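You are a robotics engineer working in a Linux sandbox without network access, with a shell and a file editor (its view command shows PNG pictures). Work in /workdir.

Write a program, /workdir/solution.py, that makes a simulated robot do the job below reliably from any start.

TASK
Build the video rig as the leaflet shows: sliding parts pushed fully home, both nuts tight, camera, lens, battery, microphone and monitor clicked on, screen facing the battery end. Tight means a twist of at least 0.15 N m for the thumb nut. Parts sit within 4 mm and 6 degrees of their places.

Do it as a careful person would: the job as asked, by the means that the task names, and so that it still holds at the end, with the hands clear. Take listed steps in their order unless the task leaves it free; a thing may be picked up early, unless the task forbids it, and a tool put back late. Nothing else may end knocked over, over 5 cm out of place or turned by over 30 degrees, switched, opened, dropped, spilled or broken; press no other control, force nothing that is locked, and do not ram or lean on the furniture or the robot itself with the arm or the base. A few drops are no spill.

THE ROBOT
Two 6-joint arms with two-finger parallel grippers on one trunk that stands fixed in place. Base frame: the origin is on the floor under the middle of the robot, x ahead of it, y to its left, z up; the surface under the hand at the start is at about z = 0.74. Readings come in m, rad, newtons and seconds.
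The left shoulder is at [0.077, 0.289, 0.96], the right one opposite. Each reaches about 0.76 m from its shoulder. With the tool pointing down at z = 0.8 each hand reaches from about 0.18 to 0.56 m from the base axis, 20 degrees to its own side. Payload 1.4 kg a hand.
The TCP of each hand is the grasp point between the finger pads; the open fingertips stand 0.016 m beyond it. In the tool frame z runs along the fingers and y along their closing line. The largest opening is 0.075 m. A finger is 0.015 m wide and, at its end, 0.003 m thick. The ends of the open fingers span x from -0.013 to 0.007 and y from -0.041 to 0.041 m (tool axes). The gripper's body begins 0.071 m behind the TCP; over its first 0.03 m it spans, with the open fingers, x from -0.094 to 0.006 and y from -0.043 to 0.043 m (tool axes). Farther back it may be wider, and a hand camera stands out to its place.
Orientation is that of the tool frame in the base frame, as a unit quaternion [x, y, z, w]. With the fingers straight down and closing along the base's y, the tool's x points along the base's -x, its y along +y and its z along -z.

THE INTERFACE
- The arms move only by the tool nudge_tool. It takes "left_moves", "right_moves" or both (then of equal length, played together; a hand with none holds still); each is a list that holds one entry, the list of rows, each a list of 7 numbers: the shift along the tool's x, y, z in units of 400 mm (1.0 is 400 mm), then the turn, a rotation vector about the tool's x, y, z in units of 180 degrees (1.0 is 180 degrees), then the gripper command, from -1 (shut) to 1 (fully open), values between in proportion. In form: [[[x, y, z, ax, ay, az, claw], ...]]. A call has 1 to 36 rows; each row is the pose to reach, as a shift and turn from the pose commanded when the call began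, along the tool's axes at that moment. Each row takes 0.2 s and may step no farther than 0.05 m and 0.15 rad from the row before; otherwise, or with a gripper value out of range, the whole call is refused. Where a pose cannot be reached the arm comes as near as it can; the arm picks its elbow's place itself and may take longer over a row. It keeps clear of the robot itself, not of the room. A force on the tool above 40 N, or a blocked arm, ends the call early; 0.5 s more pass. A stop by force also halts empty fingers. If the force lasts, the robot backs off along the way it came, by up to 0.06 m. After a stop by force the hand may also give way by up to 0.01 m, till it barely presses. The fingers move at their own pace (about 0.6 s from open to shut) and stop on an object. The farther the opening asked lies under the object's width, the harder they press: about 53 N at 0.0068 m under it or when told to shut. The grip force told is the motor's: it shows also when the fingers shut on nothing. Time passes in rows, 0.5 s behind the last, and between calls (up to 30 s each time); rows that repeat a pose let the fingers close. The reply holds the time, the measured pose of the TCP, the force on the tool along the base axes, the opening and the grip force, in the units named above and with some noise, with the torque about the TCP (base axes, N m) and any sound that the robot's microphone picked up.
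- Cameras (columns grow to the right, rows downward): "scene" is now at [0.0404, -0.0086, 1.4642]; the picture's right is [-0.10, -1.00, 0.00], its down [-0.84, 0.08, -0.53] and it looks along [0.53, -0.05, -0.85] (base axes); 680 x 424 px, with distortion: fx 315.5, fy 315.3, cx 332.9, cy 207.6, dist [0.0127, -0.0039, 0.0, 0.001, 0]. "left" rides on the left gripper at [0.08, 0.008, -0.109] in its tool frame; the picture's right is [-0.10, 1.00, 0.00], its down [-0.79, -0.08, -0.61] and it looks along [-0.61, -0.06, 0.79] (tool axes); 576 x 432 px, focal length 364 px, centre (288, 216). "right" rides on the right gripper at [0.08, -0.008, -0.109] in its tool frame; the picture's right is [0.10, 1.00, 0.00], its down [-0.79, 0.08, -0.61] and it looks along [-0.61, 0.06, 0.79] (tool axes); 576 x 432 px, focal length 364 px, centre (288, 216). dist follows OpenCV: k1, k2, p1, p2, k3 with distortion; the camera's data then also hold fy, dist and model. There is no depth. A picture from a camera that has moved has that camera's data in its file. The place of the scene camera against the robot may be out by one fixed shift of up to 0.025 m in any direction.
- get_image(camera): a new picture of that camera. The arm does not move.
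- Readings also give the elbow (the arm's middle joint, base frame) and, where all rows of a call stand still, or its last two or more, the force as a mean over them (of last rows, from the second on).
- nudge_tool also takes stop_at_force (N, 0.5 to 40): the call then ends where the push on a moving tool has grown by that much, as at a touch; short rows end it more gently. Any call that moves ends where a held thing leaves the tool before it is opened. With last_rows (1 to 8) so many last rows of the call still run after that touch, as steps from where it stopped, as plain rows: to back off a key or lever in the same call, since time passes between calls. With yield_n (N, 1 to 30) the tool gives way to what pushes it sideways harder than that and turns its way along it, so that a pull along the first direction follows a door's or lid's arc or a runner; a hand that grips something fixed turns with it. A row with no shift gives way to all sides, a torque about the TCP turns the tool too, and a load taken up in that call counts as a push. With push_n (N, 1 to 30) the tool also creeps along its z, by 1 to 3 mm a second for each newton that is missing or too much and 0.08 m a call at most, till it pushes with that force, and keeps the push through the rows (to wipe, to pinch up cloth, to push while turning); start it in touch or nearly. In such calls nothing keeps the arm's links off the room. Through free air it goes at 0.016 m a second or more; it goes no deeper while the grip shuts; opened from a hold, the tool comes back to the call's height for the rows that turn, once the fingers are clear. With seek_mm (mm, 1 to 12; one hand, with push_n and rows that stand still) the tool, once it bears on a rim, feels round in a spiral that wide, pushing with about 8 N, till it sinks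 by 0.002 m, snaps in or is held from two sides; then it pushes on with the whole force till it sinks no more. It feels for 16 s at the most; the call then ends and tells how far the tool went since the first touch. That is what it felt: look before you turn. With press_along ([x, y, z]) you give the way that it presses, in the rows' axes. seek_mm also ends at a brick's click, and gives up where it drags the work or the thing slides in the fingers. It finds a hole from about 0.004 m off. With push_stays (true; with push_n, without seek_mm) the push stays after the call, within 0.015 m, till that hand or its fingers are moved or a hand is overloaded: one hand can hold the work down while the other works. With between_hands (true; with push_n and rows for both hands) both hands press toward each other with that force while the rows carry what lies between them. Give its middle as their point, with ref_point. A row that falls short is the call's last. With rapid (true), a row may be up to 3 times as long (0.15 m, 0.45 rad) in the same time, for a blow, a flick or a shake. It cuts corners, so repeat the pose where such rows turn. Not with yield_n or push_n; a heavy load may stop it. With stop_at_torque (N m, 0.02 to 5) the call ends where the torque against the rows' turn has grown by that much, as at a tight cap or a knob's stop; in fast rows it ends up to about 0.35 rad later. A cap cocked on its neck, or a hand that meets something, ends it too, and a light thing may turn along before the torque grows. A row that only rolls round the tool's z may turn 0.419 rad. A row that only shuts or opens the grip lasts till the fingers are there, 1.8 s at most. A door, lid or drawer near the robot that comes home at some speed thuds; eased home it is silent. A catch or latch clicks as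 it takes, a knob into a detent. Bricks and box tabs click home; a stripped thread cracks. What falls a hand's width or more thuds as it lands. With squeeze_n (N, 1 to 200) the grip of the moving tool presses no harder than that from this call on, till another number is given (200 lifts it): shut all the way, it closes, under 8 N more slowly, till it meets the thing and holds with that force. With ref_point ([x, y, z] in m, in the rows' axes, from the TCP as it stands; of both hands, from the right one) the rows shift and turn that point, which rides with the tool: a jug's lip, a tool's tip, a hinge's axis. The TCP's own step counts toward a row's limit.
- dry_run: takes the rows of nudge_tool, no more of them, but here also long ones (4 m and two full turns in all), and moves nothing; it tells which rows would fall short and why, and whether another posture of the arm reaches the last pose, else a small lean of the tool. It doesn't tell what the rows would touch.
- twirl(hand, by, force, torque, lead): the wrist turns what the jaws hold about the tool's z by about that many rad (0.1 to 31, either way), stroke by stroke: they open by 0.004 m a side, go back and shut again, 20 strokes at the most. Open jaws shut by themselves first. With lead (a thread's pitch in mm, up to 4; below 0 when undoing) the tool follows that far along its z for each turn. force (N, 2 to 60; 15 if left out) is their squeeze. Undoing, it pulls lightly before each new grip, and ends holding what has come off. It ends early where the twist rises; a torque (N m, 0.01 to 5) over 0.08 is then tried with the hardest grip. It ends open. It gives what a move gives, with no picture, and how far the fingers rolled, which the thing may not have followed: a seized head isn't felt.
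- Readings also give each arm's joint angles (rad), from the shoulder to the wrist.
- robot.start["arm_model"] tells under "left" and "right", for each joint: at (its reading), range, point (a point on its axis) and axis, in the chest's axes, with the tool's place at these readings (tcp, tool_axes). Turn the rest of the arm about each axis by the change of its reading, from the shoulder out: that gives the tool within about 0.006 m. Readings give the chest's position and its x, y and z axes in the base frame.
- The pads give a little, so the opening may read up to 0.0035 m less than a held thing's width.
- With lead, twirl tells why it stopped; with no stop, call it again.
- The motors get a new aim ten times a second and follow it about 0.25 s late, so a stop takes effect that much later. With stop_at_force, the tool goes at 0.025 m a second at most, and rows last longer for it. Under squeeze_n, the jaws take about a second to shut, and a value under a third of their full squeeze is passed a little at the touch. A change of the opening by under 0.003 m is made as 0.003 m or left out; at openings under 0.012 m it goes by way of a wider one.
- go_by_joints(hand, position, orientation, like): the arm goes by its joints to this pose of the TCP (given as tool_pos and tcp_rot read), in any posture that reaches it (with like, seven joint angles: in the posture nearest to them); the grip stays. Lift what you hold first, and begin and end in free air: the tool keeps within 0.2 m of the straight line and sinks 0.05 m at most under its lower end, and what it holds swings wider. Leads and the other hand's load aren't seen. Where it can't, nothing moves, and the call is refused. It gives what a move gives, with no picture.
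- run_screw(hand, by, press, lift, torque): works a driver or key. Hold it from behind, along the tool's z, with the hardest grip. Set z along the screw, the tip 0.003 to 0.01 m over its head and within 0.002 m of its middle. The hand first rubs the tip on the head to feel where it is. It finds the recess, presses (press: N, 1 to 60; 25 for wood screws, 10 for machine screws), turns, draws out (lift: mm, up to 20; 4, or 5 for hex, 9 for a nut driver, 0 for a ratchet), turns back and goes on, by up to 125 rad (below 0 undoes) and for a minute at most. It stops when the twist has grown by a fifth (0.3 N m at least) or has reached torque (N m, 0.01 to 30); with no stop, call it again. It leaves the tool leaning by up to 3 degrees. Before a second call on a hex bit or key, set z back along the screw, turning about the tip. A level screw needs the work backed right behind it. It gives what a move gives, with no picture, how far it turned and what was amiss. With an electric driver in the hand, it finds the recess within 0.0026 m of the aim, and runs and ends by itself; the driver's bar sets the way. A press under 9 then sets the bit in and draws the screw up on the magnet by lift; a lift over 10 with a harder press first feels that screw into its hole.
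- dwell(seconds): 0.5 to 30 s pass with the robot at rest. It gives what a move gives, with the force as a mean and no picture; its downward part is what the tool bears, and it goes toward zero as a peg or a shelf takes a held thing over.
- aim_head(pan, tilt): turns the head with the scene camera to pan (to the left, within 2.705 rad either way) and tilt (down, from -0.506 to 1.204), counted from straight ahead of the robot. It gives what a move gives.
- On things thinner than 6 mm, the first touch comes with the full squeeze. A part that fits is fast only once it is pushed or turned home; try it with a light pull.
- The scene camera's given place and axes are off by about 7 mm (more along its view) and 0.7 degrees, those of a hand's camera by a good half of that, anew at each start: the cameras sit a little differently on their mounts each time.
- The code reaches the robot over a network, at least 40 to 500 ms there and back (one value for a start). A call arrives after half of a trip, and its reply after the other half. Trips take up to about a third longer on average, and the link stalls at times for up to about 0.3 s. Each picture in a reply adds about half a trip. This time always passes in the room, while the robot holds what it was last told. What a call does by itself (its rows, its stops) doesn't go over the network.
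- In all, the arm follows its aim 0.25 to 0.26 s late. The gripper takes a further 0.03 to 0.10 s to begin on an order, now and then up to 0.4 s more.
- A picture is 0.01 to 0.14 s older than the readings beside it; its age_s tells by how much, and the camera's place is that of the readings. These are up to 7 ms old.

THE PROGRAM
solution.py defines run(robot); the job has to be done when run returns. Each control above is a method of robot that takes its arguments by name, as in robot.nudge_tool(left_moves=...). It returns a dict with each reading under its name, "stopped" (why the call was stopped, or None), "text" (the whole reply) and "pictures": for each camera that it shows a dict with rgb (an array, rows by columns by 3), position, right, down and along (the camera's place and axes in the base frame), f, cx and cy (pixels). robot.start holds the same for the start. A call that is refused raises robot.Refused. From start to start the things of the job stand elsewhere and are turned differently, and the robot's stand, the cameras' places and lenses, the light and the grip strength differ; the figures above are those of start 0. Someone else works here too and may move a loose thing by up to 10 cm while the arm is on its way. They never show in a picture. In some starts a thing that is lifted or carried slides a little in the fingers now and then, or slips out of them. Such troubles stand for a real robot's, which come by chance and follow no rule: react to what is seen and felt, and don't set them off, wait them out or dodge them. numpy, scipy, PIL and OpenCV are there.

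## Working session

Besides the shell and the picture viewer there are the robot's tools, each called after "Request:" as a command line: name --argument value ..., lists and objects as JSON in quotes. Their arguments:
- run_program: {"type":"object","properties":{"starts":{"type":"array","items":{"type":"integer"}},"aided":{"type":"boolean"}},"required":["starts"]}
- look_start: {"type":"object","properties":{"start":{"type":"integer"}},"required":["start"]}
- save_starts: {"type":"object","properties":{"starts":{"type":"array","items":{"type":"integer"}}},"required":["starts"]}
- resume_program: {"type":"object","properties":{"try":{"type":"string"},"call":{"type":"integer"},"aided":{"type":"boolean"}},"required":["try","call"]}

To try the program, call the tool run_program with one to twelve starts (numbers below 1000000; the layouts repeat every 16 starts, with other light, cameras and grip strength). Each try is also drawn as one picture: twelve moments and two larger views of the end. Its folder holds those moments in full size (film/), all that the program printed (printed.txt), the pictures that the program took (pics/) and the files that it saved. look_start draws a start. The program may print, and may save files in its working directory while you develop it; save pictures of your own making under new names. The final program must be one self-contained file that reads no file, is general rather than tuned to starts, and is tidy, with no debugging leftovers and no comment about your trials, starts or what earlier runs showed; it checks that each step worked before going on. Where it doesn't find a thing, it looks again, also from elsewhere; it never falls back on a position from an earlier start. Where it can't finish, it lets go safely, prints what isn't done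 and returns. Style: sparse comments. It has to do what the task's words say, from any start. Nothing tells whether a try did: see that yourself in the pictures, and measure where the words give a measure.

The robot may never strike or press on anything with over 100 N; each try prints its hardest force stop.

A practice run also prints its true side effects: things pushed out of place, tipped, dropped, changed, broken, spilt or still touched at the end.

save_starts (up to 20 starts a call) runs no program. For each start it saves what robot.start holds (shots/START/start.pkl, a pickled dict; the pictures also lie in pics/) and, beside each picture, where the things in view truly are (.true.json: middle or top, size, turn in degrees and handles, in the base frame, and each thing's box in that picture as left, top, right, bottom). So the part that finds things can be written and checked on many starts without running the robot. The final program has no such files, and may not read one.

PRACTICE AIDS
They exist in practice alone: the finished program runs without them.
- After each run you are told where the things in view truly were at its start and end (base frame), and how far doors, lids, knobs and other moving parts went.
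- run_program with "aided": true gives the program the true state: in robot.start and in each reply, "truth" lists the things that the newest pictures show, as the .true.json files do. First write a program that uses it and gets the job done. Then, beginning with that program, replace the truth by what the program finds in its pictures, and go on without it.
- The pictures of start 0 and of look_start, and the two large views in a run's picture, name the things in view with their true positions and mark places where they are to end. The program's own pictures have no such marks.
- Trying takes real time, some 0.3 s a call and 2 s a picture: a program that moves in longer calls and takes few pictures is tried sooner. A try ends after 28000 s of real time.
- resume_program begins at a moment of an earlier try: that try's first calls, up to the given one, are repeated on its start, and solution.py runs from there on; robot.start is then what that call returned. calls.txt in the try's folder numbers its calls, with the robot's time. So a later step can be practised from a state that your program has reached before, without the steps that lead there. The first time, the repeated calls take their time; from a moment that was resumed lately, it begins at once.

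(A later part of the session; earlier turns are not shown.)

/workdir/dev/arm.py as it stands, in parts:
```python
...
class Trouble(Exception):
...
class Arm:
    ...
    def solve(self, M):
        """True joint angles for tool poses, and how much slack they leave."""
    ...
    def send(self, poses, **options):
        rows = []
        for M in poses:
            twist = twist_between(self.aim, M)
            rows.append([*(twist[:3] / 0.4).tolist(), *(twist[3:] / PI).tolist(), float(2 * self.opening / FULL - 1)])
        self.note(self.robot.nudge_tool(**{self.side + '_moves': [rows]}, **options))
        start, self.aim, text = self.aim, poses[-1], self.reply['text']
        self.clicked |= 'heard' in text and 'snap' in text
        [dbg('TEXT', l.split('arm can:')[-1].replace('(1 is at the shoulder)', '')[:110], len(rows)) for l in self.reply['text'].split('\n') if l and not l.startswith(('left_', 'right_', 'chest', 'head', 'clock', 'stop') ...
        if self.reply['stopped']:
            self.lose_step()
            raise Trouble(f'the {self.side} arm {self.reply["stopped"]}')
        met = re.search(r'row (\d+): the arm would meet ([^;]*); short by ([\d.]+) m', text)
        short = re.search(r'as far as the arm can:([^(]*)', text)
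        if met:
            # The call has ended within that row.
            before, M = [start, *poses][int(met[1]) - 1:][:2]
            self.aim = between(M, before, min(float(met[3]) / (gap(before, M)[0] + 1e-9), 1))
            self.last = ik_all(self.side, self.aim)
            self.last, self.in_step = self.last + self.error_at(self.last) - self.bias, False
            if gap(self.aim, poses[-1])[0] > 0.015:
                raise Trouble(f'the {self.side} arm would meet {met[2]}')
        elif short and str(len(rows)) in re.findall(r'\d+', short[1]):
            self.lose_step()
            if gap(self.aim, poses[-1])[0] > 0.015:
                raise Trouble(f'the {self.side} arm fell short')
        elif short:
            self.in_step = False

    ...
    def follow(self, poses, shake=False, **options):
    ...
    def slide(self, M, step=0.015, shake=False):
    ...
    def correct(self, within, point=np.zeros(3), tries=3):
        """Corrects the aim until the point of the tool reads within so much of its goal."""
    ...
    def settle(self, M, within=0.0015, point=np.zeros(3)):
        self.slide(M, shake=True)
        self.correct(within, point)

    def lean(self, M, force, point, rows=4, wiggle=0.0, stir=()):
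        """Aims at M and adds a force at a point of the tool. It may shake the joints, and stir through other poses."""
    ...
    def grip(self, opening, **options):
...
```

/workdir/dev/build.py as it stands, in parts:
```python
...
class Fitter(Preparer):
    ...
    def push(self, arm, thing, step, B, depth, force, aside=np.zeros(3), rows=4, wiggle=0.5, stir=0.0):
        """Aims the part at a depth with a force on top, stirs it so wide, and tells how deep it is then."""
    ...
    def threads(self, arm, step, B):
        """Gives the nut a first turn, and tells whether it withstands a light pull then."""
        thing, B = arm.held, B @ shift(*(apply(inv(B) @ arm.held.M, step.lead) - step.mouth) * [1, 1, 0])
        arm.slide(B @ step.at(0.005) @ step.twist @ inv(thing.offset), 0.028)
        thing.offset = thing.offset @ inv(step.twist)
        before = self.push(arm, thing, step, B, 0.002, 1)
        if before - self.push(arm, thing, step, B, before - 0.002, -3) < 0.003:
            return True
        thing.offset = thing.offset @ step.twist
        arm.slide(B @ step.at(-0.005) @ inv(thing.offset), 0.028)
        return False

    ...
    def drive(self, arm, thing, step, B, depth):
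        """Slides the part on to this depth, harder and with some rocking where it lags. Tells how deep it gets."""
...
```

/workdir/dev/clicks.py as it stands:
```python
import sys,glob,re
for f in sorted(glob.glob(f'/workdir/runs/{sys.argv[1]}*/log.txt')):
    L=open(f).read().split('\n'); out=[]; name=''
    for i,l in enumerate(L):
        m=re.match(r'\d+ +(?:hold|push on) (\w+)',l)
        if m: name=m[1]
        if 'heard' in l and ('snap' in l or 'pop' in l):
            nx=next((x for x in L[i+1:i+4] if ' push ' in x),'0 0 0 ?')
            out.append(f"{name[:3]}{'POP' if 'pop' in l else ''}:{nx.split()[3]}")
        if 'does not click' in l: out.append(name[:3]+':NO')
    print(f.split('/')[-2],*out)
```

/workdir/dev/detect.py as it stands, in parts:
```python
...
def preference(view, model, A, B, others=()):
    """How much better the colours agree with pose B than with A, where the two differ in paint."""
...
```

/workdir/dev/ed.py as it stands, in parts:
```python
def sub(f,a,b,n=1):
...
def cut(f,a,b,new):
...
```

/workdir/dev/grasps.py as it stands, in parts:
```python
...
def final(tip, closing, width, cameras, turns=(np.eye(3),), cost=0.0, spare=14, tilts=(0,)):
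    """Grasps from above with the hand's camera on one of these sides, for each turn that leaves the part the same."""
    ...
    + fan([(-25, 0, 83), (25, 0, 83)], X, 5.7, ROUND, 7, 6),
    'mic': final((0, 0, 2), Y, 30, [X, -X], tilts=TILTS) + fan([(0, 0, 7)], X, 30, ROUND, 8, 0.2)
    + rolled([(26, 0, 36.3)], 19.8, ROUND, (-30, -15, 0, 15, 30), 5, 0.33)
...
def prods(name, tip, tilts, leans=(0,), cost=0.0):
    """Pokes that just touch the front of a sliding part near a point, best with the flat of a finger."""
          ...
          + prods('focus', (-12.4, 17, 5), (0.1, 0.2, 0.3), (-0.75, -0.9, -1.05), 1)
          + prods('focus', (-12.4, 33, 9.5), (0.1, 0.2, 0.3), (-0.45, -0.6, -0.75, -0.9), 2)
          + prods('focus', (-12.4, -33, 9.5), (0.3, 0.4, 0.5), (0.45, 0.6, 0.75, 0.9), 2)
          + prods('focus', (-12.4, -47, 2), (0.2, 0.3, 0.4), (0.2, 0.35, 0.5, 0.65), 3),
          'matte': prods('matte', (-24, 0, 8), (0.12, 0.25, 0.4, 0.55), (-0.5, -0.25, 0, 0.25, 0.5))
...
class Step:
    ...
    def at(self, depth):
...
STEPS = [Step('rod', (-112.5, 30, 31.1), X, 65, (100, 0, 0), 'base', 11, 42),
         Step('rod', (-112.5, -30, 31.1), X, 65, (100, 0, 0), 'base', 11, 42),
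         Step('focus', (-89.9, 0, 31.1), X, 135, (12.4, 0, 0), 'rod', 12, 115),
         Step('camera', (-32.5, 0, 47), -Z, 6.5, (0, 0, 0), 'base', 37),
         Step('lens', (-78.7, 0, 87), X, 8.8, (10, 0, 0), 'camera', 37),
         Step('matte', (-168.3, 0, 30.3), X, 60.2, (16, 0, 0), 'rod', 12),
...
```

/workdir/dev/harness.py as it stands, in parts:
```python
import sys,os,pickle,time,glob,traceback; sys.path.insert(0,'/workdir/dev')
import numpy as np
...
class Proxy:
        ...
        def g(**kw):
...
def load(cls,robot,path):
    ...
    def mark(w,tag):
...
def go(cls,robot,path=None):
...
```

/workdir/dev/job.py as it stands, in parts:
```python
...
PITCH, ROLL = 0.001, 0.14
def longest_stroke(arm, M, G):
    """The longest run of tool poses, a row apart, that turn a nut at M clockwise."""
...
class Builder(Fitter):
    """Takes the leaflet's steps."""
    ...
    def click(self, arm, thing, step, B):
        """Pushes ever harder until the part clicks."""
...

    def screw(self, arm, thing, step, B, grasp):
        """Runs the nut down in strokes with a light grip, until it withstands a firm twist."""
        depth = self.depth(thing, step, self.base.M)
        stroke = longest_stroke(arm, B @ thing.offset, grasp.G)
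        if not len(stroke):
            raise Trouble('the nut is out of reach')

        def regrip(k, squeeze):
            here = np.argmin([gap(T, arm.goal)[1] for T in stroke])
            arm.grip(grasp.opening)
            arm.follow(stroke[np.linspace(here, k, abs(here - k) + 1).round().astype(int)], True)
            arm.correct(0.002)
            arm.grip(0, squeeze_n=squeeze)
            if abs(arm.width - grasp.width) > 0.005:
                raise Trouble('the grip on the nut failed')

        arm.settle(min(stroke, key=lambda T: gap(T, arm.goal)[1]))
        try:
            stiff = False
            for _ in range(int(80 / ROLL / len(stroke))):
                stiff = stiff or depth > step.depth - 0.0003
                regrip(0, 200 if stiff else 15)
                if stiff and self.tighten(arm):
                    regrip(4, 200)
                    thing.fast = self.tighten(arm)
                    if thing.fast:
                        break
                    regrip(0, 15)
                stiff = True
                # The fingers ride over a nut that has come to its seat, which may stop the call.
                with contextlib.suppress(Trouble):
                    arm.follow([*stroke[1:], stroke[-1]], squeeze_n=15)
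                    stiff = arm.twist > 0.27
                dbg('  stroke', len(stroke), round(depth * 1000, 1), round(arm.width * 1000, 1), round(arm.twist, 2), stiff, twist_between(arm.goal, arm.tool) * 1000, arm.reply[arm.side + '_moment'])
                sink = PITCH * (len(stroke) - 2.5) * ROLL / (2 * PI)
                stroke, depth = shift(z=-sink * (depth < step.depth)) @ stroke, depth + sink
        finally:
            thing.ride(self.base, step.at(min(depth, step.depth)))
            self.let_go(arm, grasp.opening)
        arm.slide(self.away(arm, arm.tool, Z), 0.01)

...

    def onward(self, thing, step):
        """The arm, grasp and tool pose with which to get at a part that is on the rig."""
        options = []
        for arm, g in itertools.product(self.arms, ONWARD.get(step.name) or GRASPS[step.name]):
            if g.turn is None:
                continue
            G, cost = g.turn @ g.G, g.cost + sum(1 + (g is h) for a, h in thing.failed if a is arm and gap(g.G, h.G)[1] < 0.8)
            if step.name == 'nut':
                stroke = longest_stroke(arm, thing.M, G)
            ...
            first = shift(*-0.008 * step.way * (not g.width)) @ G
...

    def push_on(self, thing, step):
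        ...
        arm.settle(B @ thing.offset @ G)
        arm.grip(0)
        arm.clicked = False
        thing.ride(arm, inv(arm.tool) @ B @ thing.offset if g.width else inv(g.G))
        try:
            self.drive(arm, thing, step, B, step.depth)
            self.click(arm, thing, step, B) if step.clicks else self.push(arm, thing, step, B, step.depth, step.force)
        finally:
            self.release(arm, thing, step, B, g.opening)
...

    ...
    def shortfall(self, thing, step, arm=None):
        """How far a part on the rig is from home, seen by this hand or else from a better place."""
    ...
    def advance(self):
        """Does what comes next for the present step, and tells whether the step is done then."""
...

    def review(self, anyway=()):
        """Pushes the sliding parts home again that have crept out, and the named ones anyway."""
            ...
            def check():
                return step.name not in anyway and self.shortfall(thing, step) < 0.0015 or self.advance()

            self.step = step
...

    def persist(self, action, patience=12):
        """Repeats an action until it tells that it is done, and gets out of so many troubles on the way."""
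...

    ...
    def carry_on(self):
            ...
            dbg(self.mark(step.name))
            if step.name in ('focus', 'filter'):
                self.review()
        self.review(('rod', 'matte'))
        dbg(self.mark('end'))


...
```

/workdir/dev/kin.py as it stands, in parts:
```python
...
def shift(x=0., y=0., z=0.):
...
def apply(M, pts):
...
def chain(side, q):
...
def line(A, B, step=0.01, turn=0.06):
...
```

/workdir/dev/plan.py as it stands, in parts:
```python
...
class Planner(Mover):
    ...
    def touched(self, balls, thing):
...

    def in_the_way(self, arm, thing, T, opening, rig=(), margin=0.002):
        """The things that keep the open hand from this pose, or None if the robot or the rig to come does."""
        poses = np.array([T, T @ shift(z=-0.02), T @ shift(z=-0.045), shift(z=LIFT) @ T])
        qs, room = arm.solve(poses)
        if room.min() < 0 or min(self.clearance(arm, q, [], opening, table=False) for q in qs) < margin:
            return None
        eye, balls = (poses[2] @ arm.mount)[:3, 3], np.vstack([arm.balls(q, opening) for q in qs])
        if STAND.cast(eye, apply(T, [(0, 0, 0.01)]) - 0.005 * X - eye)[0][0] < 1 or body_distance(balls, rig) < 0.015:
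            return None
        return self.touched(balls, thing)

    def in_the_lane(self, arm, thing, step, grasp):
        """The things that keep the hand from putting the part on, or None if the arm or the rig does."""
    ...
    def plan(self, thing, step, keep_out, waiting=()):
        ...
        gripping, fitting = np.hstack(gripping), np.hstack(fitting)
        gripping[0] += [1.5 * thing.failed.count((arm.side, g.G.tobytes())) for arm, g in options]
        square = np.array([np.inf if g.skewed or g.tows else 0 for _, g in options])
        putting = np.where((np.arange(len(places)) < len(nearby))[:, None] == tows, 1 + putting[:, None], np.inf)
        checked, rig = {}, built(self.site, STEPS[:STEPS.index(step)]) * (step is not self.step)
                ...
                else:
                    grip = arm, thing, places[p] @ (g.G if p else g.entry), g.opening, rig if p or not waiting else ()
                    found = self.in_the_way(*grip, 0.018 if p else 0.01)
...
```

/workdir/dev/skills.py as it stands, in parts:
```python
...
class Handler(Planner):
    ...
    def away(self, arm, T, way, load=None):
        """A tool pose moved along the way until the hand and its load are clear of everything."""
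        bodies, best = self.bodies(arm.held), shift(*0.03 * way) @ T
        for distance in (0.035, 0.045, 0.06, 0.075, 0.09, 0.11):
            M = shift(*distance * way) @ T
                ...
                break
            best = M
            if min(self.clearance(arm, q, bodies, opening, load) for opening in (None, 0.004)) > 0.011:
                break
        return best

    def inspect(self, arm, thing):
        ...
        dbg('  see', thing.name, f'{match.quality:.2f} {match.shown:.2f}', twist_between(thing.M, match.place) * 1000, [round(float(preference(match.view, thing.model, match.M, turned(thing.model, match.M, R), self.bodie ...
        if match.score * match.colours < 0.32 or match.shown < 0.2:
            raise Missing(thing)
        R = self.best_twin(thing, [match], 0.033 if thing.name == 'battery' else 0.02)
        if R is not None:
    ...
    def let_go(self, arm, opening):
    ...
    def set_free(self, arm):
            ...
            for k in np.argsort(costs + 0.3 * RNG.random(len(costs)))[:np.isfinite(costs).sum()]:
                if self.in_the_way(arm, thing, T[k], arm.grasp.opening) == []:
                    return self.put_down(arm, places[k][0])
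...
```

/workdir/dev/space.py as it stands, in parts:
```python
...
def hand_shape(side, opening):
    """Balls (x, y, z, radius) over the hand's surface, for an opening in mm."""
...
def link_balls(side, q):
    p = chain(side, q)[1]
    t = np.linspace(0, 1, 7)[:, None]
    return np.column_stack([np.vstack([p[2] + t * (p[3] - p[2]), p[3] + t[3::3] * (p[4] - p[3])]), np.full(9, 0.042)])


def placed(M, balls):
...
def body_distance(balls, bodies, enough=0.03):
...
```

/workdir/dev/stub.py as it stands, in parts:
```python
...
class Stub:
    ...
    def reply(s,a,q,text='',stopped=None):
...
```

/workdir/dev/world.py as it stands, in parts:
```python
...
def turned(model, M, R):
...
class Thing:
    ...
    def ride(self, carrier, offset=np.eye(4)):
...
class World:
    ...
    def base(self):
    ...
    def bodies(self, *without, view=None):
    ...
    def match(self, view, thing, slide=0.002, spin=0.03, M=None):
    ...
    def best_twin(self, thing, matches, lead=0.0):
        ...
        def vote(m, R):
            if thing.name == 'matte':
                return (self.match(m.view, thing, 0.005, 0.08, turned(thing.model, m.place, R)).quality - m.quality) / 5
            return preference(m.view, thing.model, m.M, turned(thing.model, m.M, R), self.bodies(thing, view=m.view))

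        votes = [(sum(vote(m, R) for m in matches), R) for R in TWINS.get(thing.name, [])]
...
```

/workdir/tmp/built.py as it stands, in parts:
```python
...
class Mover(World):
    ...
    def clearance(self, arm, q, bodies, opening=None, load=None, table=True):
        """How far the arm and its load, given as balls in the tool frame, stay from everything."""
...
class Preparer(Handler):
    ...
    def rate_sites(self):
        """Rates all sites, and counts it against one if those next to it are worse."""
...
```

```bash
cd /workdir/dev; export OMP_NUM_THREADS=1 OPENBLAS_NUM_THREADS=1; cp -r /workdir/dev /workdir/bak/dev040; cat > /workdir/tmp/e.py <<'E'
import sys; sys.path.insert(0,'/workdir/dev')
from ed import *
sub('space.py','''    p = chain(side, q)[1]
    t = np.linspace(0, 1, 7)[:, None]
    return np.column_stack([np.vstack([p[2] + t * (p[3] - p[2]), p[3] + t[3::3] * (p[4] - p[3])]), np.full(9, 0.042)])
''','''    """Balls over the forearm, the wrist and the motor that stands out from it."""
    _, p, axes = chain(side, q)
    t = np.linspace(0, 1, 7)[:, None]
    centres = [p[2] + t * (p[3] - p[2]), p[3] + t[3::3] * (p[4] - p[3]), p[4] + t[3:] * 0.085 * SIDE[side] * axes[4]]
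    return np.column_stack([np.vstack(centres), [0.042] * 9 + [0.035] * 4])
''')
sub('skills.py','''        bodies, best = self.bodies(arm.held), shift(*0.03 * way) @ T
''','''        bodies, best, most = self.bodies(arm.held), shift(*0.03 * way) @ T, -np.inf
''')
sub('skills.py','''            best = M
            if min(self.clearance(arm, q, bodies, opening, load) for opening in (None, 0.004)) > 0.011:
                break
        return best
''','''            free = min(self.clearance(arm, q, bodies, opening, load) for opening in (None, 0.004))
            if free > 0.011:
                return M
            if free + 0.03 * distance > most:
                best, most = M, free + 0.03 * distance
        return best
''')
sub('plan.py','''    def in_the_way(self, arm, thing, T, opening, rig=(), margin=0.002):''','''    def in_the_way(self, arm, thing, T, grasp, rig=(), margin=0.002):''')
sub('plan.py','''        qs, room = arm.solve(poses)
        if room.min() < 0 or min(self.clearance(arm, q, [], opening, table=False)''','''        (qs, room), opening = arm.solve(poses), grasp.opening
        if room.min() < 0 or min(self.clearance(arm, q, [], opening, table=False)''')
sub('plan.py','''            return None
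        return self.touched(balls, thing)
''','''            return None
        hand, own = hand_shape(arm.side, round(1000 * opening)), [(thing.model, inv(grasp.entry))]
        for back in (0.045, 0.065, 0.085):
            if body_distance(placed(shift(z=-back), hand), own) < 0.011:
                balls = np.vstack([balls, placed(T @ shift(z=-back - 0.02), hand)])
        return self.touched(balls, thing)
''')
sub('plan.py','(g.G if p else g.entry), g.opening, rig','(g.G if p else g.entry), g, rig')
sub('skills.py','self.in_the_way(arm, thing, T[k], arm.grasp.opening)','self.in_the_way(arm, thing, T[k], arm.grasp)')
sub('plan.py','''        gripping[0] += [1.5 * thing.failed.count((arm.side, g.G.tobytes())) for arm, g in options]
        square = np.array([np.inf if g.skewed or g.tows else 0 for _, g in options])
''','''        failures = np.array([1.5 * thing.failed.count((arm.side, g.G.tobytes())) for arm, g in options])
        gripping[0] += failures
        square = failures + [np.inf if g.skewed or g.tows else 0 for _, g in options]
''')
sub('arm.py','''        self.slide(M, shake=True)
        self.correct(within, point)
''','''        poses = [self.goal, *line(self.goal, M, 0.015, 0.08)]
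        self.follow(poses[1:-1] + line(poses[-2], M, 0.005), True)
        self.correct(within, point)
''')
sub('arm.py','''        self.clicked |= 'heard' in text and 'snap' in text
''','''        for sound in re.findall('snap|pop', ' '.join(re.findall('heard.*', text))):
            self.clicked = sound == 'snap'
''')
sub('arm.py',"'chest', 'head', 'clock', 'stop'))","'chest', 'head', 'clock', 'stop', 'hardest'))")
sub('build.py','''        if before - self.push(arm, thing, step, B, before - 0.002, -3) < 0.003:''','''        if before - self.push(arm, thing, step, B, before - 0.002, -3) < 0.0012:''')
sub('grasps.py',"'mic': final((0, 0, 2), Y, 30,","'mic': final((0, 0, 5), Y, 30,")
sub('grasps.py','''          + prods('focus', (-12.4, 33, 9.5), (0.1, 0.2, 0.3), (-0.45, -0.6, -0.75, -0.9), 2)
          + prods('focus', (-12.4, -33, 9.5), (0.3, 0.4, 0.5), (0.45, 0.6, 0.75, 0.9), 2)
''','')
sub('world.py','''            if thing.name == 'matte':
                return (self.match(m.view, thing, 0.005, 0.08, turned(thing.model, m.place, R)).quality - m.quality) / 5
            return preference(m.view, thing.model, m.M, turned(thing.model, m.M, R), self.bodies(thing, view=m.view))
''','''            edges = colours = 0
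            if thing.name in ('matte', 'battery'):
                edges = self.match(m.view, thing, 0.005, 0.08, turned(thing.model, m.place, R)).quality - m.quality
            if thing.name != 'matte':
                others = self.bodies(thing, view=m.view)
                colours = preference(m.view, thing.model, m.M, turned(thing.model, m.M, R), others)
            return edges / 5 + colours
''')
sub('skills.py',"0.033 if thing.name == 'battery'","0.048 if thing.name == 'battery'")
sub('skills.py',"if match.score * match.colours < 0.32 or match.shown < 0.2:","if match.score * match.colours < 0.32 or match.quality < 0.24 or match.shown < 0.2:")
sub('skills.py','''        arm.grip(0)
        dbg('  grip', thing.name''','''        arm.grip(0)
        if grasp.skewed:
            dbg('  skew', arm.width * 1000)
            arm.lean(T, 2 * Z, 0 * Z, 8, 0.7)
        dbg('  grip', thing.name''')
cut('job.py','    def screw(self','    def onward(self','''    def screw(self, arm, thing, step, B, grasp):
        """Runs the nut down in strokes with a light grip, until it withstands a firm twist twice."""
        depth = self.depth(thing, step, self.base.M)
        stroke = longest_stroke(arm, B @ thing.offset, grasp.G)
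        if not len(stroke):
            raise Trouble('the nut is out of reach')

        def stops(poses, squeeze, torque):
            here = np.argmin([gap(T, arm.goal)[1] for T in stroke])
            arm.grip(grasp.opening)
            arm.follow(stroke[here::-1], True)
            arm.correct(0.002)
            arm.grip(0, squeeze_n=squeeze)
            if abs(arm.width - grasp.width) > 0.005:
                raise Trouble('the grip on the nut failed')
            try:
                arm.follow([*poses, poses[-1]], squeeze_n=squeeze, stop_at_torque=torque)
            except Trouble as trouble:
                dbg('  stroke', squeeze, round(depth * 1000, 1), round(arm.width * 1000, 1), arm.reply[arm.side + '_moment'], str(trouble)[15:150])
                return 'torque' in str(trouble) or squeeze < 50
            dbg('  stroke', squeeze, round(depth * 1000, 1), round(arm.width * 1000, 1), arm.reply[arm.side + '_moment'], round(arm.twist, 2), len(poses))
            return False

        def firm():
            return stops([M for pair in zip(stroke, stroke[1:9]) for M in line(*pair, 0.01, 0.05)], 200, 0.3)

        arm.settle(min(stroke, key=lambda T: gap(T, arm.goal)[1]))
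        try:
            for _ in range(int(80 / ROLL / len(stroke))):
                if (stops(stroke[1:], 25, 0.18) or depth > step.depth + 0.0012) and firm() and firm():
                    thing.fast = True
                    break
                sink = PITCH * (len(stroke) - 2.5) * ROLL / (2 * PI)
                stroke, depth = shift(z=-sink * (depth < step.depth)) @ stroke, depth + sink
        finally:
            thing.ride(self.base, step.at(min(depth, step.depth)))
            self.let_go(arm, grasp.opening)
        arm.slide(self.away(arm, arm.tool, Z), 0.01)

''')
sub('job.py','''            self.drive(arm, thing, step, B, step.depth)
            self.click(arm, thing, step, B) if step.clicks else self.push(arm, thing, step, B, step.depth, step.force)
''','''            self.drive(arm, thing, step, B, step.depth)
            (self.click if step.clicks else self.press_home)(arm, thing, step, B)
''')
sub('job.py','''    def screw(self''','''    def press_home(self, arm, thing, step, B):
        for force in np.linspace(3, step.force, 4):
            if self.push(arm, thing, step, B, step.depth, force, rows=2) > step.depth + 0.009:
                raise Trouble(f'the hand slides off the {step.name}')

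    def screw(self''')
sub('job.py','''                return step.name not in anyway and self.shortfall(thing, step) < 0.0015 or self.advance()
''','''                near = 0.0025 if step.name == 'focus' and STEPS[4] in self.done else 0.0015
                return step.name not in anyway and self.shortfall(thing, step) < near or self.advance()
''')
E
cat ed.py; python /workdir/tmp/e.py; grep -n "in_the_way" *.py | cut -c1-150; cat > /workdir/tmp/d.py <<'E'
import sys; sys.path.insert(0,'/workdir/dev')
from harness import *
from job import *
for d in sorted(glob.glob('/workdir/runs/040*/ck_13monitor.pkl')):
    w=load(Builder,None,d); t=w.done[STEPS[2]]; t.failed=[]
    try: a,g,G=w.onward(t,STEPS[2]); print(d[-19:-17],a.side,g.cost,apply(g.G,(0,0,.016))*1000,g.G[:3,2])
    except Trouble as e: print(d[-19:-17],e)
E
python /workdir/tmp/d.py
```

```text
def sub(f,a,b,n=1):
    f='/workdir/dev/'+f; s=open(f).read(); assert s.count(a)>=1,(f,a); open(f,'w').write(s.replace(a,b,n))
def cut(f,a,b,new):
    f='/workdir/dev/'+f; s=open(f).read(); i=s.index(a); j=s.index(b,i+1) if b else len(s); open(f,'w').write(s[:i]+new+s[j:])
ground.py:83:            blocked = any(self.in_the_way(arm, base, T, g.opening) != [] for T in poses[1:3])
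plan.py:87:    def in_the_way(self, arm, thing, T, grasp, rig=(), margin=0.002):
plan.py:186:                    found = self.in_the_way(*grip, 0.018 if p else 0.01)
plan.py:188:                        found, tight = self.in_the_way(*grip), True
skills.py:183:                if self.in_the_way(arm, thing, T[k], arm.grasp) == []:
why.py:11:            f=w.in_the_way(arm,t,T_,g.opening); out[arm.side[0]+' '+str(f and [x.name for x in f])]+=1
64 left 3.2798213235899056 [-23.9 -45.7   2.7] [ 0.2  0.5 -0.9]
67 right 3.2798213235899056 [-23.9 -45.7   2.7] [ 0.2  0.5 -0.9]
68 left 3.499826119231934 [-24.6 -45.7   2.2] [ 0.4  0.3 -0.9]
69 the focus is out of reach
70 the focus is out of reach
72 right 3.2798213235899056 [-23.9 -45.7   2.7] [ 0.2  0.5 -0.9]
73 left 3.4248630557498014 [-24.6 -45.7   2. ] [ 0.4  0.2 -0.9]
76 right 3.2798213235899056 [-23.9 -45.7   2.7] [ 0.2  0.5 -0.9]
77 right 3.2798213235899056 [-23.9 -45.7   2.7] [ 0.2  0.5 -0.9]
78 the focus is out of reach
```

```bash
cd /workdir/dev; export OMP_NUM_THREADS=1 OPENBLAS_NUM_THREADS=1; cat > /workdir/tmp/e.py <<'E'
import sys; sys.path.insert(0,'/workdir/dev')
from ed import *
sub('ground.py','self.in_the_way(arm, base, T, g.opening)','self.in_the_way(arm, base, T, g)')
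cut('job.py','    def review(self','    def persist(self','''    def review(self, **allowed):
        """Pushes the named sliding parts home again unless they are seen to be nearer to it than allowed."""
        for step, thing in [(s, self.done[s]) for s in STEPS if s.name in allowed]:
            def check():
                return allowed[step.name] and self.shortfall(thing, step) < allowed[step.name] or self.advance()

            self.step = step
            del self.done[step]
            self.unsure.add(step)
            with contextlib.suppress(Trouble, self.robot.Refused):
                self.persist(check, 2)
                self.unsure.remove(step)
            thing.ride(self.base, step.place)
            self.done[step] = thing

''')
sub('job.py','''            if step.name in ('focus', 'filter'):
                self.review()
        self.review(('rod', 'matte'))
''','''            if step.name == 'focus':
                self.review(rod=0.0015, focus=0.0015)
            elif step.name == 'filter':
                self.review(rod=0.0015, matte=0.0015)
        self.review(rod=0, focus=0.0025, matte=0)
''')
E
python /workdir/tmp/e.py; cat st.sh; cat sitetest.py; bash st.sh "0 1 2 3 4 5 6 7" "8 9 10 11 12 13 14 15" 2>&1 | cut -c1-260
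```

```text
export OMP_NUM_THREADS=1 OPENBLAS_NUM_THREADS=1; cd /workdir/dev
(python sitetest.py $1 > ../tmp/s1.txt 2>&1) & (python sitetest.py $2 > ../tmp/s2.txt 2>&1); wait; cat ../tmp/s1.txt ../tmp/s2.txt
from plantest import *
from job import *
np.set_printoptions(precision=1,suppress=True,linewidth=170)
import kin; kin.LOG.append(open('/dev/null','w'))
class T(Builder):
    def carry_out(s,leg,finish=None): s.out.append('>'+leg.thing.name[:3]); s.lay(leg.thing,leg.place); leg.thing.visited.append(leg.place)
    def drag(s,goal): s.out.append('D'); s.lay(s.base,goal)
for s in map(int,sys.argv[1:]):
    w=truth_world(s,T); w.out=out=[]; t0=time.time(); B0=w.base.M
    w.rate_sites(); c0=w.reach_cost(B0[None])
    for _ in range(20):
        if w.make_room(): break
    out.insert(0,f'{[np.r_[M[:2,3]*1000,np.degrees(yaw_of(M))].round().astype(int).tolist() for M in (B0,w.site)]} {c0}->{w.reach_cost(w.site[None])} {time.time()-t0:.0f}s'); out.append('\n   ')
    keep=outline(lanes(w.site))
    for step in STEPS:
        w.step=step; o=''
        for _ in range(8):
            c=[t for t in w.all(step.name) if t.lying]
            if not c: break
            r=min((w.plan(t,step,keep) for t in c),key=lambda l:l.cost)
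            if not r.arm: o+='FAIL'; break
            o+=r.arm.side[0]+('*' if r.grasp.skewed else '')+('' if r.thing in c else '['+r.thing.name+']')
            if r.place is None: o+=f'{r.cost:.1f}'; break
            w.lay(r.thing,r.place); r.thing.visited.append(r.place)
        out.append(step.name[:3]+':'+o)
        if c: r.thing.ride(w.base,step.place); w.done[step]=r.thing
    for k in (0,1,2,5):
        st=STEPS[k]
        try: a,g,G=w.onward(w.done[st],st); out.append(a.side[0]+f'{g.cost:.1f}')
        except Trouble: out.append('NO'+st.name)
    out.append(str([max(len(longest_stroke(a,w.site@STEPS[k].place,ONWARD['nut'][0].G)) for a in w.arms) for k in (9,10)]))
    print(s,' '.join(out),flush=True)
0 [[541, 92, -150], [440, -100, -40]] [inf]->[15.8] 27s >mic >cam >nut D D D D D D 
    rod:l0.0 rod:l0.0 foc:ll0.0 cam:rr0.0 len:l0.0 mat:l0.4 bat:rrr0.0 fil:l1.5 pla:rr0.0 nut:r0.0 nut:r0.0 mic:rr0.1 mon:rrr0.2 r0.7 r0.6 l3.4 r0.2 [19, 19]
1 [[358, -113, 98], [340, -80, -120]] [27.1]->[1.6] 38s >foc >mat D D D D D 
    rod:l0.0 rod:ll0.0 foc:l0.0 cam:rrr0.0 len:l0.6 mat:l0.0 bat:rrr0.2 fil:l0.2 pla:r0.0 nut:l0.0 nut:rr0.0 mic:rrr0.2 mon:rrr0.0 l0.7 l0.7 r3.3 l0.2 [19, 19]
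2 [[490, 93, -130], [420, -80, -90]] [inf]->[2.8] 22s >cam >mon D D D D 
    rod:l0.0 rod:l0.0 foc:l0.2 cam:rr0.0 len:l0.0 mat:ll0.0 bat:rrr0.1 fil:l0.2 pla:rr0.1 nut:r0.0 nut:r0.0 mic:rrr0.2 mon:rr0.2 l0.7 l0.7 r3.4 l0.2 [13, 19]
3 [[435, 81, 74], [400, 80, 50]] [24.3]->[5.5] 10s >cam D 
    rod:l0.0 rod:l0.0 foc:rr0.0 cam:lll0.0 len:rr0.0 mat:ll0.0 bat:rrr0.4 fil:l0.2 pla:r0.4 nut:l0.0 nut:ll0.0 mic:rrr0.1 mon:rrl0.2 r0.7 r0.6 r3.3 r0.2 [19, 19]
4 [[379, 80, -85], [380, 0, -90]] [5.]->[2.4] 13s >bat D D 
    rod:l0.0 rod:l0.0 foc:ll0.0 cam:rrr0.0 len:l0.8 mat:l0.0 bat:ll0.1 fil:l0.4 pla:r0.2 nut:l0.0 nut:l0.0 mic:rr0.3 mon:rrrr0.2 l0.6 l0.7 r3.3 l0.2 [19, 19]
5 [[452, -47, -98], [431, -96, -59]] [inf]->[1.9] 18s D >foc D >len 
    rod:l0.0 rod:l0.0 foc:r0.1 cam:rrr0.0 len:l0.0 mat:l0.0 bat:rr0.0 fil:l0.3 pla:r0.0 nut:r0.0 nut:lr0.0 mic:rr0.1 mon:rrr0.2 l0.6 l0.7 l3.5 l0.2 [19, 19]
6 [[377, 140, 98], [360, 0, -90]] [inf]->[0.8] 52s >bat D D D D D D D 
    rod:l0.0 rod:l0.0 foc:l0.0 cam:lll0.0 len:ll0.0 mat:l0.6 bat:r0.2 fil:l0.2 pla:r0.2 nut:l0.0 nut:ll0.0 mic:rrr0.3 mon:rrr0.2 l0.6 l0.7 l3.5 l0.2 [19, 19]
7 [[388, -17, 18], [380, -20, -60]] [inf]->[4.6] 17s >len D D D 
    rod:l0.0 rod:l0.0 foc:l*l0.0 cam:rrrr0.0 len:l0.0 mat:l0.0 bat:rr0.0 fil:l0.2 pla:r0.2 nut:l0.0 nut:rr0.0 mic:llr0.1 mon:rrr0.2 l0.7 l0.7 NOfocus l0.2 [19, 19]
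8 [[452, 90, 0], [440, 100, 30]] [inf]->[4.4] 19s >len D 
    rod:l0.0 rod:l0.0 foc:r0.2 cam:rll0.0 len:r0.0 mat:l0.0 bat:rll0.0 fil:l0.2 pla:rr0.4 nut:l0.0 nut:ll0.0 mic:rr0.3 mon:rrrl0.2 l0.6 l0.6 r3.3 l0.2 [19, 19]
9 [[409, -37, -111], [380, -100, -80]] [inf]->[3.1] 13s >len D D 
    rod:l0.0 rod:l0.0 foc:l0.2 cam:rrr0.0 len:l0.0 mat:l*l0.0 bat:rr0.0 fil:l0.2 pla:r0.0 nut:l0.4 nut:r0.6 mic:rr0.3 mon:rrr0.0 l0.7 l0.7 l3.5 l0.2 [19, 19]
10 [[377, -79, 19], [400, -80, -50]] [inf]->[7.3] 19s D D D 
    rod:l0.0 rod:l0.0 foc:ll0.0 cam:rrr0.0 len:l0.0 mat:l0.0 bat:rrr0.0 fil:l0.1 pla:r0.0 nut:lr0.0 nut:lr0.0 mic:rr0.1 mon:rrr0.2 l0.6 r0.7 l3.4 r0.2 [19, 19]
11 [[300, -111, 76], [340, -80, -120]] [27.4]->[1.8] 38s >foc >nut D D D D D D 
    rod:l0.0 rod:l0.0 foc:l0.0 cam:r0.0 len:l0.2 mat:l*l0.0 bat:rrr0.2 fil:l0.2 pla:r0.0 nut:l0.0 nut:r[monitor]rr0.0 mic:rrr0.2 mon:rr0.0 l0.7 l0.7 r3.3 l0.2 [19, 19]
12 [[492, -105, -45], [420, -120, -40]] [inf]->[1.8] 12s >len D D 
    rod:l0.0 rod:l0.0 foc:l0.0 cam:rrr0.0 len:l0.0 mat:l0.0 bat:rrr0.0 fil:l0.4 pla:r0.0 nut:r0.0 nut:r0.0 mic:rrr0.1 mon:rrr0.2 r0.7 r0.6 NOfocus r0.2 [19, 19]
13 [[430, 81, 23], [400, 60, 50]] [8.9]->[5.8] 15s >nut D D 
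    rod:l0.0 rod:l0.0 foc:ll0.0 cam:rll0.0 len:rr0.0 mat:lr0.0 bat:rll0.0 fil:l0.2 pla:r0.2 nut:l0.0 nut:ll0.0 mic:rrr0.1 mon:rll0.2 l0.7 r0.7 r3.3 r0.2 [19, 19]
14 [[387, 85, -89], [356, 15, -96]] [3.8]->[0.8] 24s >foc >bat >len D D 
    rod:l0.0 rod:l3.0 foc:l0.0 cam:rrr0.0 len:l0.0 mat:l0.4 bat:ll0.0 fil:l0.2 pla:r0.8 nut:rl0.0 nut:rl0.0 mic:rrr0.3 mon:rrr0.2 l0.7 l0.7 NOfocus l0.2 [19, 19]
15 [[445, 122, 162], [360, 0, -120]] [inf]->[0.6] 29s >len D D D D 
    rod:l0.0 rod:l0.0 foc:l0.2 cam:rrrr0.0 len:l0.0 mat:l0.5 bat:rrl0.0 fil:l0.2 pla:r0.2 nut:l0.0 nut:r0.1 mic:rr0.3 mon:rrr0.0 l0.7 l0.7 NOfocus l0.2 [19, 19]
```

```bash
cd /workdir; cat dev/nutsum.py dev/nut.py; cat > solution.py <<'E'
import sys,os; sys.path.insert(0,'/workdir/dev')
from harness import *
import harness; harness.CAP=5000
from job import *
STEPS[:]=[STEPS[3],*STEPS[8:12]]
def run(robot): go(Builder,robot)
E
cd dev; export OMP_NUM_THREADS=1 OPENBLAS_NUM_THREADS=1; sed 's/^for s in map/STEPS[:]=[STEPS[3],*STEPS[8:12]]\nfor s in map/; s/for k in (0,1,2,5)/for k in ()/; s/for k in (9,10)/for k in (2,3)/' sitetest.py > /workdir/dev/st2.py; python st2.py 5 14 | cut -c1-200; rm st2.py
```

```text
# per stroke: est depth / true turn / twist
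from tr import *
import re
for run in sys.argv[1:]:
    last={}; B=None; turn={}
    for n,T in stream(run):
        for t in T:
            if t['name']=='rig base': B=true_pose(t)[1]
        for t in T:
            if t['name']=='thumb nut' and t['centre'][2]>0.85 and B is not None:
                k=int(apply(inv(B),t['centre'])[0]>-0.03)
                d=(t['yaw']-last.get(k,t['yaw'])+180)%360-180; last[k]=t['yaw']
                turn[n]=turn.get(n,0)+d
    out=[]
    for l in open(run+'/log.txt'):
        p=l.split()
        if p[1:3]==['DONE','nut']: print(run[-2:],len(out),' '.join(out[:2]),'..',' '.join([o for o in out if 1][-7:]),'| first seated',next((o for o in out if abs(int(o.split('/')[1]))<0.6*abs(int(out[0].split('/')[1]))),None)); out=[]
        if len(p)>1 and p[1]=='stroke': out.append(f"{p[3]}/{turn.get(int(p[0]),0):.0f}/{p[5][1:]}"+'S'*(p[6]=='True'))
# nut.py RUN from to : true turn (deg) of the nuts on the rig per call
from tr import *
last={}; B=None
for n,T in stream(sys.argv[1]):
    for t in T:
        if t['name']=='rig base': B=true_pose(t)[1]
    for t in T:
        if t['name']=='thumb nut' and t['centre'][2]>0.85 and B is not None:
            k=int(apply(inv(B),t['centre'])[0]>-0.03)
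            d=(t['yaw']-last.get(k,t['yaw'])+180)%360-180; last[k]=t['yaw']
            if d and int(sys.argv[2])<=n<=int(sys.argv[3]): print(f"{n}:{d:.0f}",end=' ')
print()Traceback (most recent call last):
  File "/workdir/dev/st2.py", line 13, in <module>
    if w.make_room(): break
       ~~~~~~~~~~~^^
  File "/workdir/dev/ground.py", line 115, in make_room
    legs = [self.put_aside(thing, keep_out, [self.base]) for thing in things or self.cut_off()]
                                                                                ~~~~~~~~~~~~^^
  File "/workdir/dev/ground.py", line 131, in cut_off
    legs = [self.plan(t, self.step_for(t), keep_out) for t in self.things if t.portable and not t.visited]
                         ~~~~~~~~~~~~~^^^
  File "/workdir/dev/plan.py", line 209, in step_for
    return next(s for s in STEPS if s.name == thing.name and s not in self.done)
StopIteration
```

```bash
cd /workdir; cat > solution.py <<'E'
import sys,os; sys.path.insert(0,'/workdir/dev')
from harness import *
import harness; harness.CAP=5000
from job import *
ALL=list(STEPS); Builder.step_for=lambda self,t: next(s for s in ALL if s.name==t.name and s not in self.done); Builder.cut_off=lambda self: []
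STEPS[:]=[STEPS[3],*STEPS[8:12]]
def run(robot): go(Builder,robot)
E
cd dev; export OMP_NUM_THREADS=1 OPENBLAS_NUM_THREADS=1; sed 's/^for s in map/ALL=list(STEPS); Builder.step_for=lambda self,t: next(s for s in ALL if s.name==t.name and s not in self.done); Builder.cut_off=lambda self: []\nSTEPS[:]=[STEPS[3],*STEPS[8:12]]\nfor s in map/; s/for k in (0,1,2,5)/for k in ()/; s/for k in (9,10)/for k in (2,3)/' sitetest.py > /workdir/dev/st2.py; python st2.py 5 14 | cut -c1-200; rm st2.py
```

```text
5 [[452, -47, -98], [420, -160, -50]] [inf]->[2.] 4s D D D 
    cam:rrr0.0 pla:r0.0 nut:r0.0 nut:lr0.0 mic:rr0.1 [19, 19]Traceback (most recent call last):
  File "/workdir/dev/st2.py", line 14, in <module>
    if w.make_room(): break
       ~~~~~~~~~~~^^
  File "/workdir/dev/ground.py", line 115, in make_room
    legs = [self.put_aside(thing, keep_out, [self.base]) for thing in things or self.cut_off()]
            ~~~~~~~~~~~~~~^^^^^^^^^^^^^^^^^^^^^^^^^^^^^^
  File "/workdir/dev/plan.py", line 212, in put_aside
    return self.plan(thing, self.step_for(thing), np.vstack([keep_out, outline([(thing.model, thing.M)])]), waiting)
           ~~~~~~~~~^^^^^^^^^^^^^^^^^^^^^^^^^^^^^^^^^^^^^^^^^^^^^^^^^^^^^^^^^^^^^^^^^^^^^^^^^^^^^^^^^^^^^^^^^^^^^^^^
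  File "/workdir/dev/plan.py", line 162, in plan
    checked, rig = {}, built(self.site, STEPS[:STEPS.index(step)]) * (step is not self.step)
                                               ~~~~~~~~~~~^^^^^^
ValueError: <grasps.Step object at 0x7f3fe5562850> is not in list
```

```bash
cd /workdir; cat > solution.py <<'E'
import sys,os; sys.path.insert(0,'/workdir/dev')
from harness import *
import harness; harness.CAP=5000
from job import *
def carry_on(self):
    self.rate_sites(); self.persist(self.make_room)
    for step in [STEPS[3],*STEPS[8:12]]:
        self.step=step; self.persist(self.advance); dbg(self.mark(step.name))
Builder.carry_on=carry_on
def run(robot): go(Builder,robot)
E
```

```text
(no output)
```

Request:
run_program --starts '[69,72,77,78]' --aided true

```text
start 69: the program ran to its end; ended at 1525 s after 600 calls; force stops 0; side effects: none; picture: runs/042_start69/film.png
truly, at the start (base frame, m): rig base middle [0.452, -0.047, 0.769], turned -98.0 degrees; support rod middle [0.33, 0.286, 0.759], turned -175.0 degrees; support rod middle [0.38, 0.29, 0.759], turned -175.0 degrees; focus unit middle [0.614, -0.04, 0.774], turned -49.0 degrees; matte box middle [0.516, 0.169, 0.794], turned 141.0 degrees; filter frame middle [0.427, 0.459, 0.795], turned -101.0 degrees; top plate middle [0.478, -0.314, 0.749], turned 59.0 degrees; box camera middle [0.332, -0.302, 0.769], turned 97.0 degrees; camera lens middle [0.354, 0.11, 0.77], turned 175.0 degrees; rig battery middle [0.399, -0.456, 0.756], turned 158.0 degrees; thumb nut middle [0.608, 0.059, 0.748], turned 12.0 degrees; thumb nut middle [0.321, -0.442, 0.748], turned 114.0 degrees; camera microphone middle [0.638, -0.281, 0.755], turned -120.0 degrees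; camera monitor middle [0.553, -0.49, 0.752], turned 40.0 degrees; rod rest middle [0.355, 0.288, 0.749], turned -85.0 degrees; filter rest middle [0.427, 0.459, 0.755], turned -101.0 degrees
truly, at the end (base frame, m): rig base middle [0.404, -0.14, 0.769], turned -52.0 degrees; support rod middle [0.33, 0.286, 0.759], turned -175.0 degrees; support rod middle [0.38, 0.29, 0.759], turned -175.0 degrees; focus unit middle [0.614, -0.04, 0.774], turned -49.0 degrees; matte box middle [0.516, 0.169, 0.794], turned 141.0 degrees; filter frame middle [0.427, 0.459, 0.795], turned -101.0 degrees; top plate middle [0.384, -0.114, 0.866], turned -52.0 degrees; box camera middle [0.384, -0.115, 0.831], turned -52.0 degrees; camera lens middle [0.503, 0.318, 0.764], turned -90.0 degrees; rig battery middle [0.399, -0.456, 0.756], turned 158.0 degrees; thumb nut middle [0.399, -0.134, 0.874], turned -48.0 degrees; thumb nut middle [0.368, -0.095, 0.874], turned 168.0 degrees; camera microphone middle [0.336, -0.053, 0.891], turned -52.0 degrees; camera monitor middle [0.553, -0.49, 0.752], turned 40.0 degrees; filter rest middle [0.427, 0.459, 0.755], turned -101.0 degrees; rod rest middle [0.355, 0.288, 0.749], turned -85.0 degrees

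start 72: the program ran to its end; ended at 1512 s after 575 calls; force stops 0; side effects: none; picture: runs/042_start72/film.png
truly, at the start (base frame, m): rig base middle [0.452, 0.09, 0.769], turned 0.0 degrees; support rod middle [0.252, 0.33, 0.759], turned -173.0 degrees; support rod middle [0.302, 0.336, 0.759], turned -173.0 degrees; focus unit middle [0.421, -0.07, 0.774], turned 110.0 degrees; matte box middle [0.384, 0.302, 0.794], turned -156.0 degrees; filter frame middle [0.52, 0.449, 0.795], turned -88.0 degrees; top plate middle [0.413, -0.281, 0.749], turned -108.0 degrees; box camera middle [0.567, -0.247, 0.769], turned 165.0 degrees; camera lens middle [0.316, 0.04, 0.77], turned -167.0 degrees; rig battery middle [0.299, -0.186, 0.756], turned -150.0 degrees; thumb nut middle [0.338, 0.169, 0.748], turned 118.0 degrees; thumb nut middle [0.257, 0.155, 0.748], turned 108.0 degrees; camera microphone middle [0.557, -0.093, 0.755], turned -68.0 degrees; camera monitor middle [0.349, -0.489, 0.752], turned -109.0 degrees; lens rest middle [0.317, 0.044, 0.746], turned -76.0 degrees; rod rest middle [0.277, 0.333, 0.749], turned -83.0 degrees
truly, at the end (base frame, m): rig base middle [0.458, 0.101, 0.769], turned 29.0 degrees; support rod middle [0.252, 0.33, 0.759], turned -173.0 degrees; support rod middle [0.302, 0.336, 0.759], turned -173.0 degrees; focus unit middle [0.329, -0.078, 0.774], turned 113.0 degrees; matte box middle [0.384, 0.302, 0.794], turned -156.0 degrees; filter frame middle [0.52, 0.449, 0.795], turned -88.0 degrees; top plate middle [0.43, 0.085, 0.866], turned 28.0 degrees; box camera middle [0.429, 0.085, 0.831], turned 29.0 degrees; camera lens middle [0.486, -0.434, 0.764], turned 157.0 degrees; rig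 battery middle [0.299, -0.186, 0.756], turned -150.0 degrees; thumb nut middle [0.451, 0.097, 0.874], turned 115.0 degrees; thumb nut middle [0.407, 0.073, 0.874], turned 78.0 degrees; camera microphone middle [0.362, 0.048, 0.891], turned 29.0 degrees; camera monitor middle [0.349, -0.489, 0.752], turned -109.0 degrees; rod rest middle [0.277, 0.333, 0.749], turned -83.0 degrees; filter rest middle [0.52, 0.449, 0.755], turned -88.0 degrees

start 77: the program ran to its end; ended at 1550 s after 544 calls; force stops 0; side effects: none; picture: runs/042_start77/film.png
truly, at the start (base frame, m): rig base middle [0.43, 0.081, 0.769], turned 23.0 degrees; support rod middle [0.296, 0.298, 0.759], turned -178.0 degrees; support rod middle [0.346, 0.3, 0.759], turned -178.0 degrees; focus unit middle [0.473, 0.343, 0.774], turned -115.0 degrees; matte box middle [0.599, 0.439, 0.794], turned -32.0 degrees; filter frame middle [0.429, 0.461, 0.795], turned -95.0 degrees; top plate middle [0.52, -0.275, 0.749], turned -1.0 degrees; box camera middle [0.273, -0.41, 0.769], turned 175.0 degrees; camera lens middle [0.273, 0.137, 0.77], turned 171.0 degrees; rig battery middle [0.382, -0.366, 0.756], turned 173.0 degrees; thumb nut middle [0.561, 0.044, 0.748], turned -102.0 degrees; camera microphone middle [0.584, -0.085, 0.755], turned 117.0 degrees; camera monitor middle [0.624, -0.416, 0.752], turned -173.0 degrees; filter rest middle [0.429, 0.461, 0.755], turned -95.0 degrees; rod rest middle [0.321, 0.299, 0.749], turned -88.0 degrees; lens rest middle [0.275, 0.14, 0.746], turned -99.0 degrees
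truly, at the end (base frame, m): rig base middle [0.4, 0.046, 0.769], turned 50.0 degrees; support rod middle [0.296, 0.298, 0.759], turned -178.0 degrees; support rod middle [0.346, 0.3, 0.759], turned -178.0 degrees; focus unit middle [0.473, 0.343, 0.774], turned -115.0 degrees; matte box middle [0.599, 0.439, 0.794], turned -32.0 degrees; filter frame middle [0.429, 0.461, 0.795], turned -95.0 degrees; top plate middle [0.379, 0.021, 0.866], turned 50.0 degrees; box camera middle [0.38, 0.021, 0.831], turned 50.0 degrees; camera lens middle [0.273, 0.137, 0.77], turned 171.0 degrees; rig battery middle [0.382, -0.366, 0.756], turned 173.0 degrees; thumb nut middle [0.396, 0.04, 0.874], turned -48.0 degrees; thumb nut middle [0.364, 0.002, 0.874], turned -95.0 degrees; camera microphone middle [0.329, -0.039, 0.891], turned 50.0 degrees; camera monitor middle [0.624, -0.416, 0.752], turned -173.0 degrees; filter rest middle [0.429, 0.461, 0.755], turned -95.0 degrees; rod rest middle [0.321, 0.299, 0.749], turned -88.0 degrees

start 78: the program ran to its end; ended at 1736 s after 659 calls; force stops 0; side effects: none; picture: runs/042_start78/film.png
truly, at the start (base frame, m): rig base middle [0.387, 0.085, 0.769], turned -89.0 degrees; support rod middle [0.213, 0.307, 0.759], turned 173.0 degrees; support rod middle [0.263, 0.301, 0.759], turned 173.0 degrees; focus unit middle [0.464, 0.247, 0.774], turned 106.0 degrees; matte box middle [0.533, 0.127, 0.794], turned -159.0 degrees; filter frame middle [0.418, 0.384, 0.795], turned -77.0 degrees; top plate middle [0.536, -0.036, 0.749], turned -82.0 degrees; box camera middle [0.308, -0.418, 0.769], turned 48.0 degrees; camera lens middle [0.194, 0.047, 0.77], turned -179.0 degrees; rig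 battery middle [0.285, -0.065, 0.756], turned -161.0 degrees; thumb nut middle [0.203, -0.278, 0.748], turned -25.0 degrees; thumb nut middle [0.245, -0.186, 0.748], turned -15.0 degrees; camera microphone middle [0.416, -0.194, 0.755], turned 39.0 degrees; camera monitor middle [0.283, -0.265, 0.752], turned 2.0 degrees; lens rest middle [0.196, 0.051, 0.746], turned -89.0 degrees; rod rest middle [0.238, 0.304, 0.749], turned -97.0 degrees
truly, at the end (base frame, m): rig base middle [0.343, 0.004, 0.769], turned -109.0 degrees; support rod middle [0.213, 0.307, 0.759], turned 173.0 degrees; support rod middle [0.263, 0.301, 0.759], turned 173.0 degrees; focus unit middle [0.537, 0.49, 0.774], turned 22.0 degrees; matte box middle [0.533, 0.127, 0.794], turned -159.0 degrees; filter frame middle [0.418, 0.384, 0.795], turned -77.0 degrees; top plate middle [0.353, 0.034, 0.866], turned -109.0 degrees; box camera middle [0.354, 0.035, 0.831], turned -109.0 degrees; camera lens middle [0.194, 0.047, 0.77], turned -179.0 degrees; rig battery middle [0.313, 0.49, 0.756], turned 135.0 degrees; thumb nut middle [0.362, 0.059, 0.874], turned -1.0 degrees; camera microphone middle [0.379, 0.107, 0.891], turned -109.0 degrees; camera monitor middle [0.283, -0.265, 0.752], turned 2.0 degrees; rod rest middle [0.238, 0.304, 0.749], turned -97.0 degrees; filter rest middle [0.418, 0.384, 0.755], turned -77.0 degrees
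```

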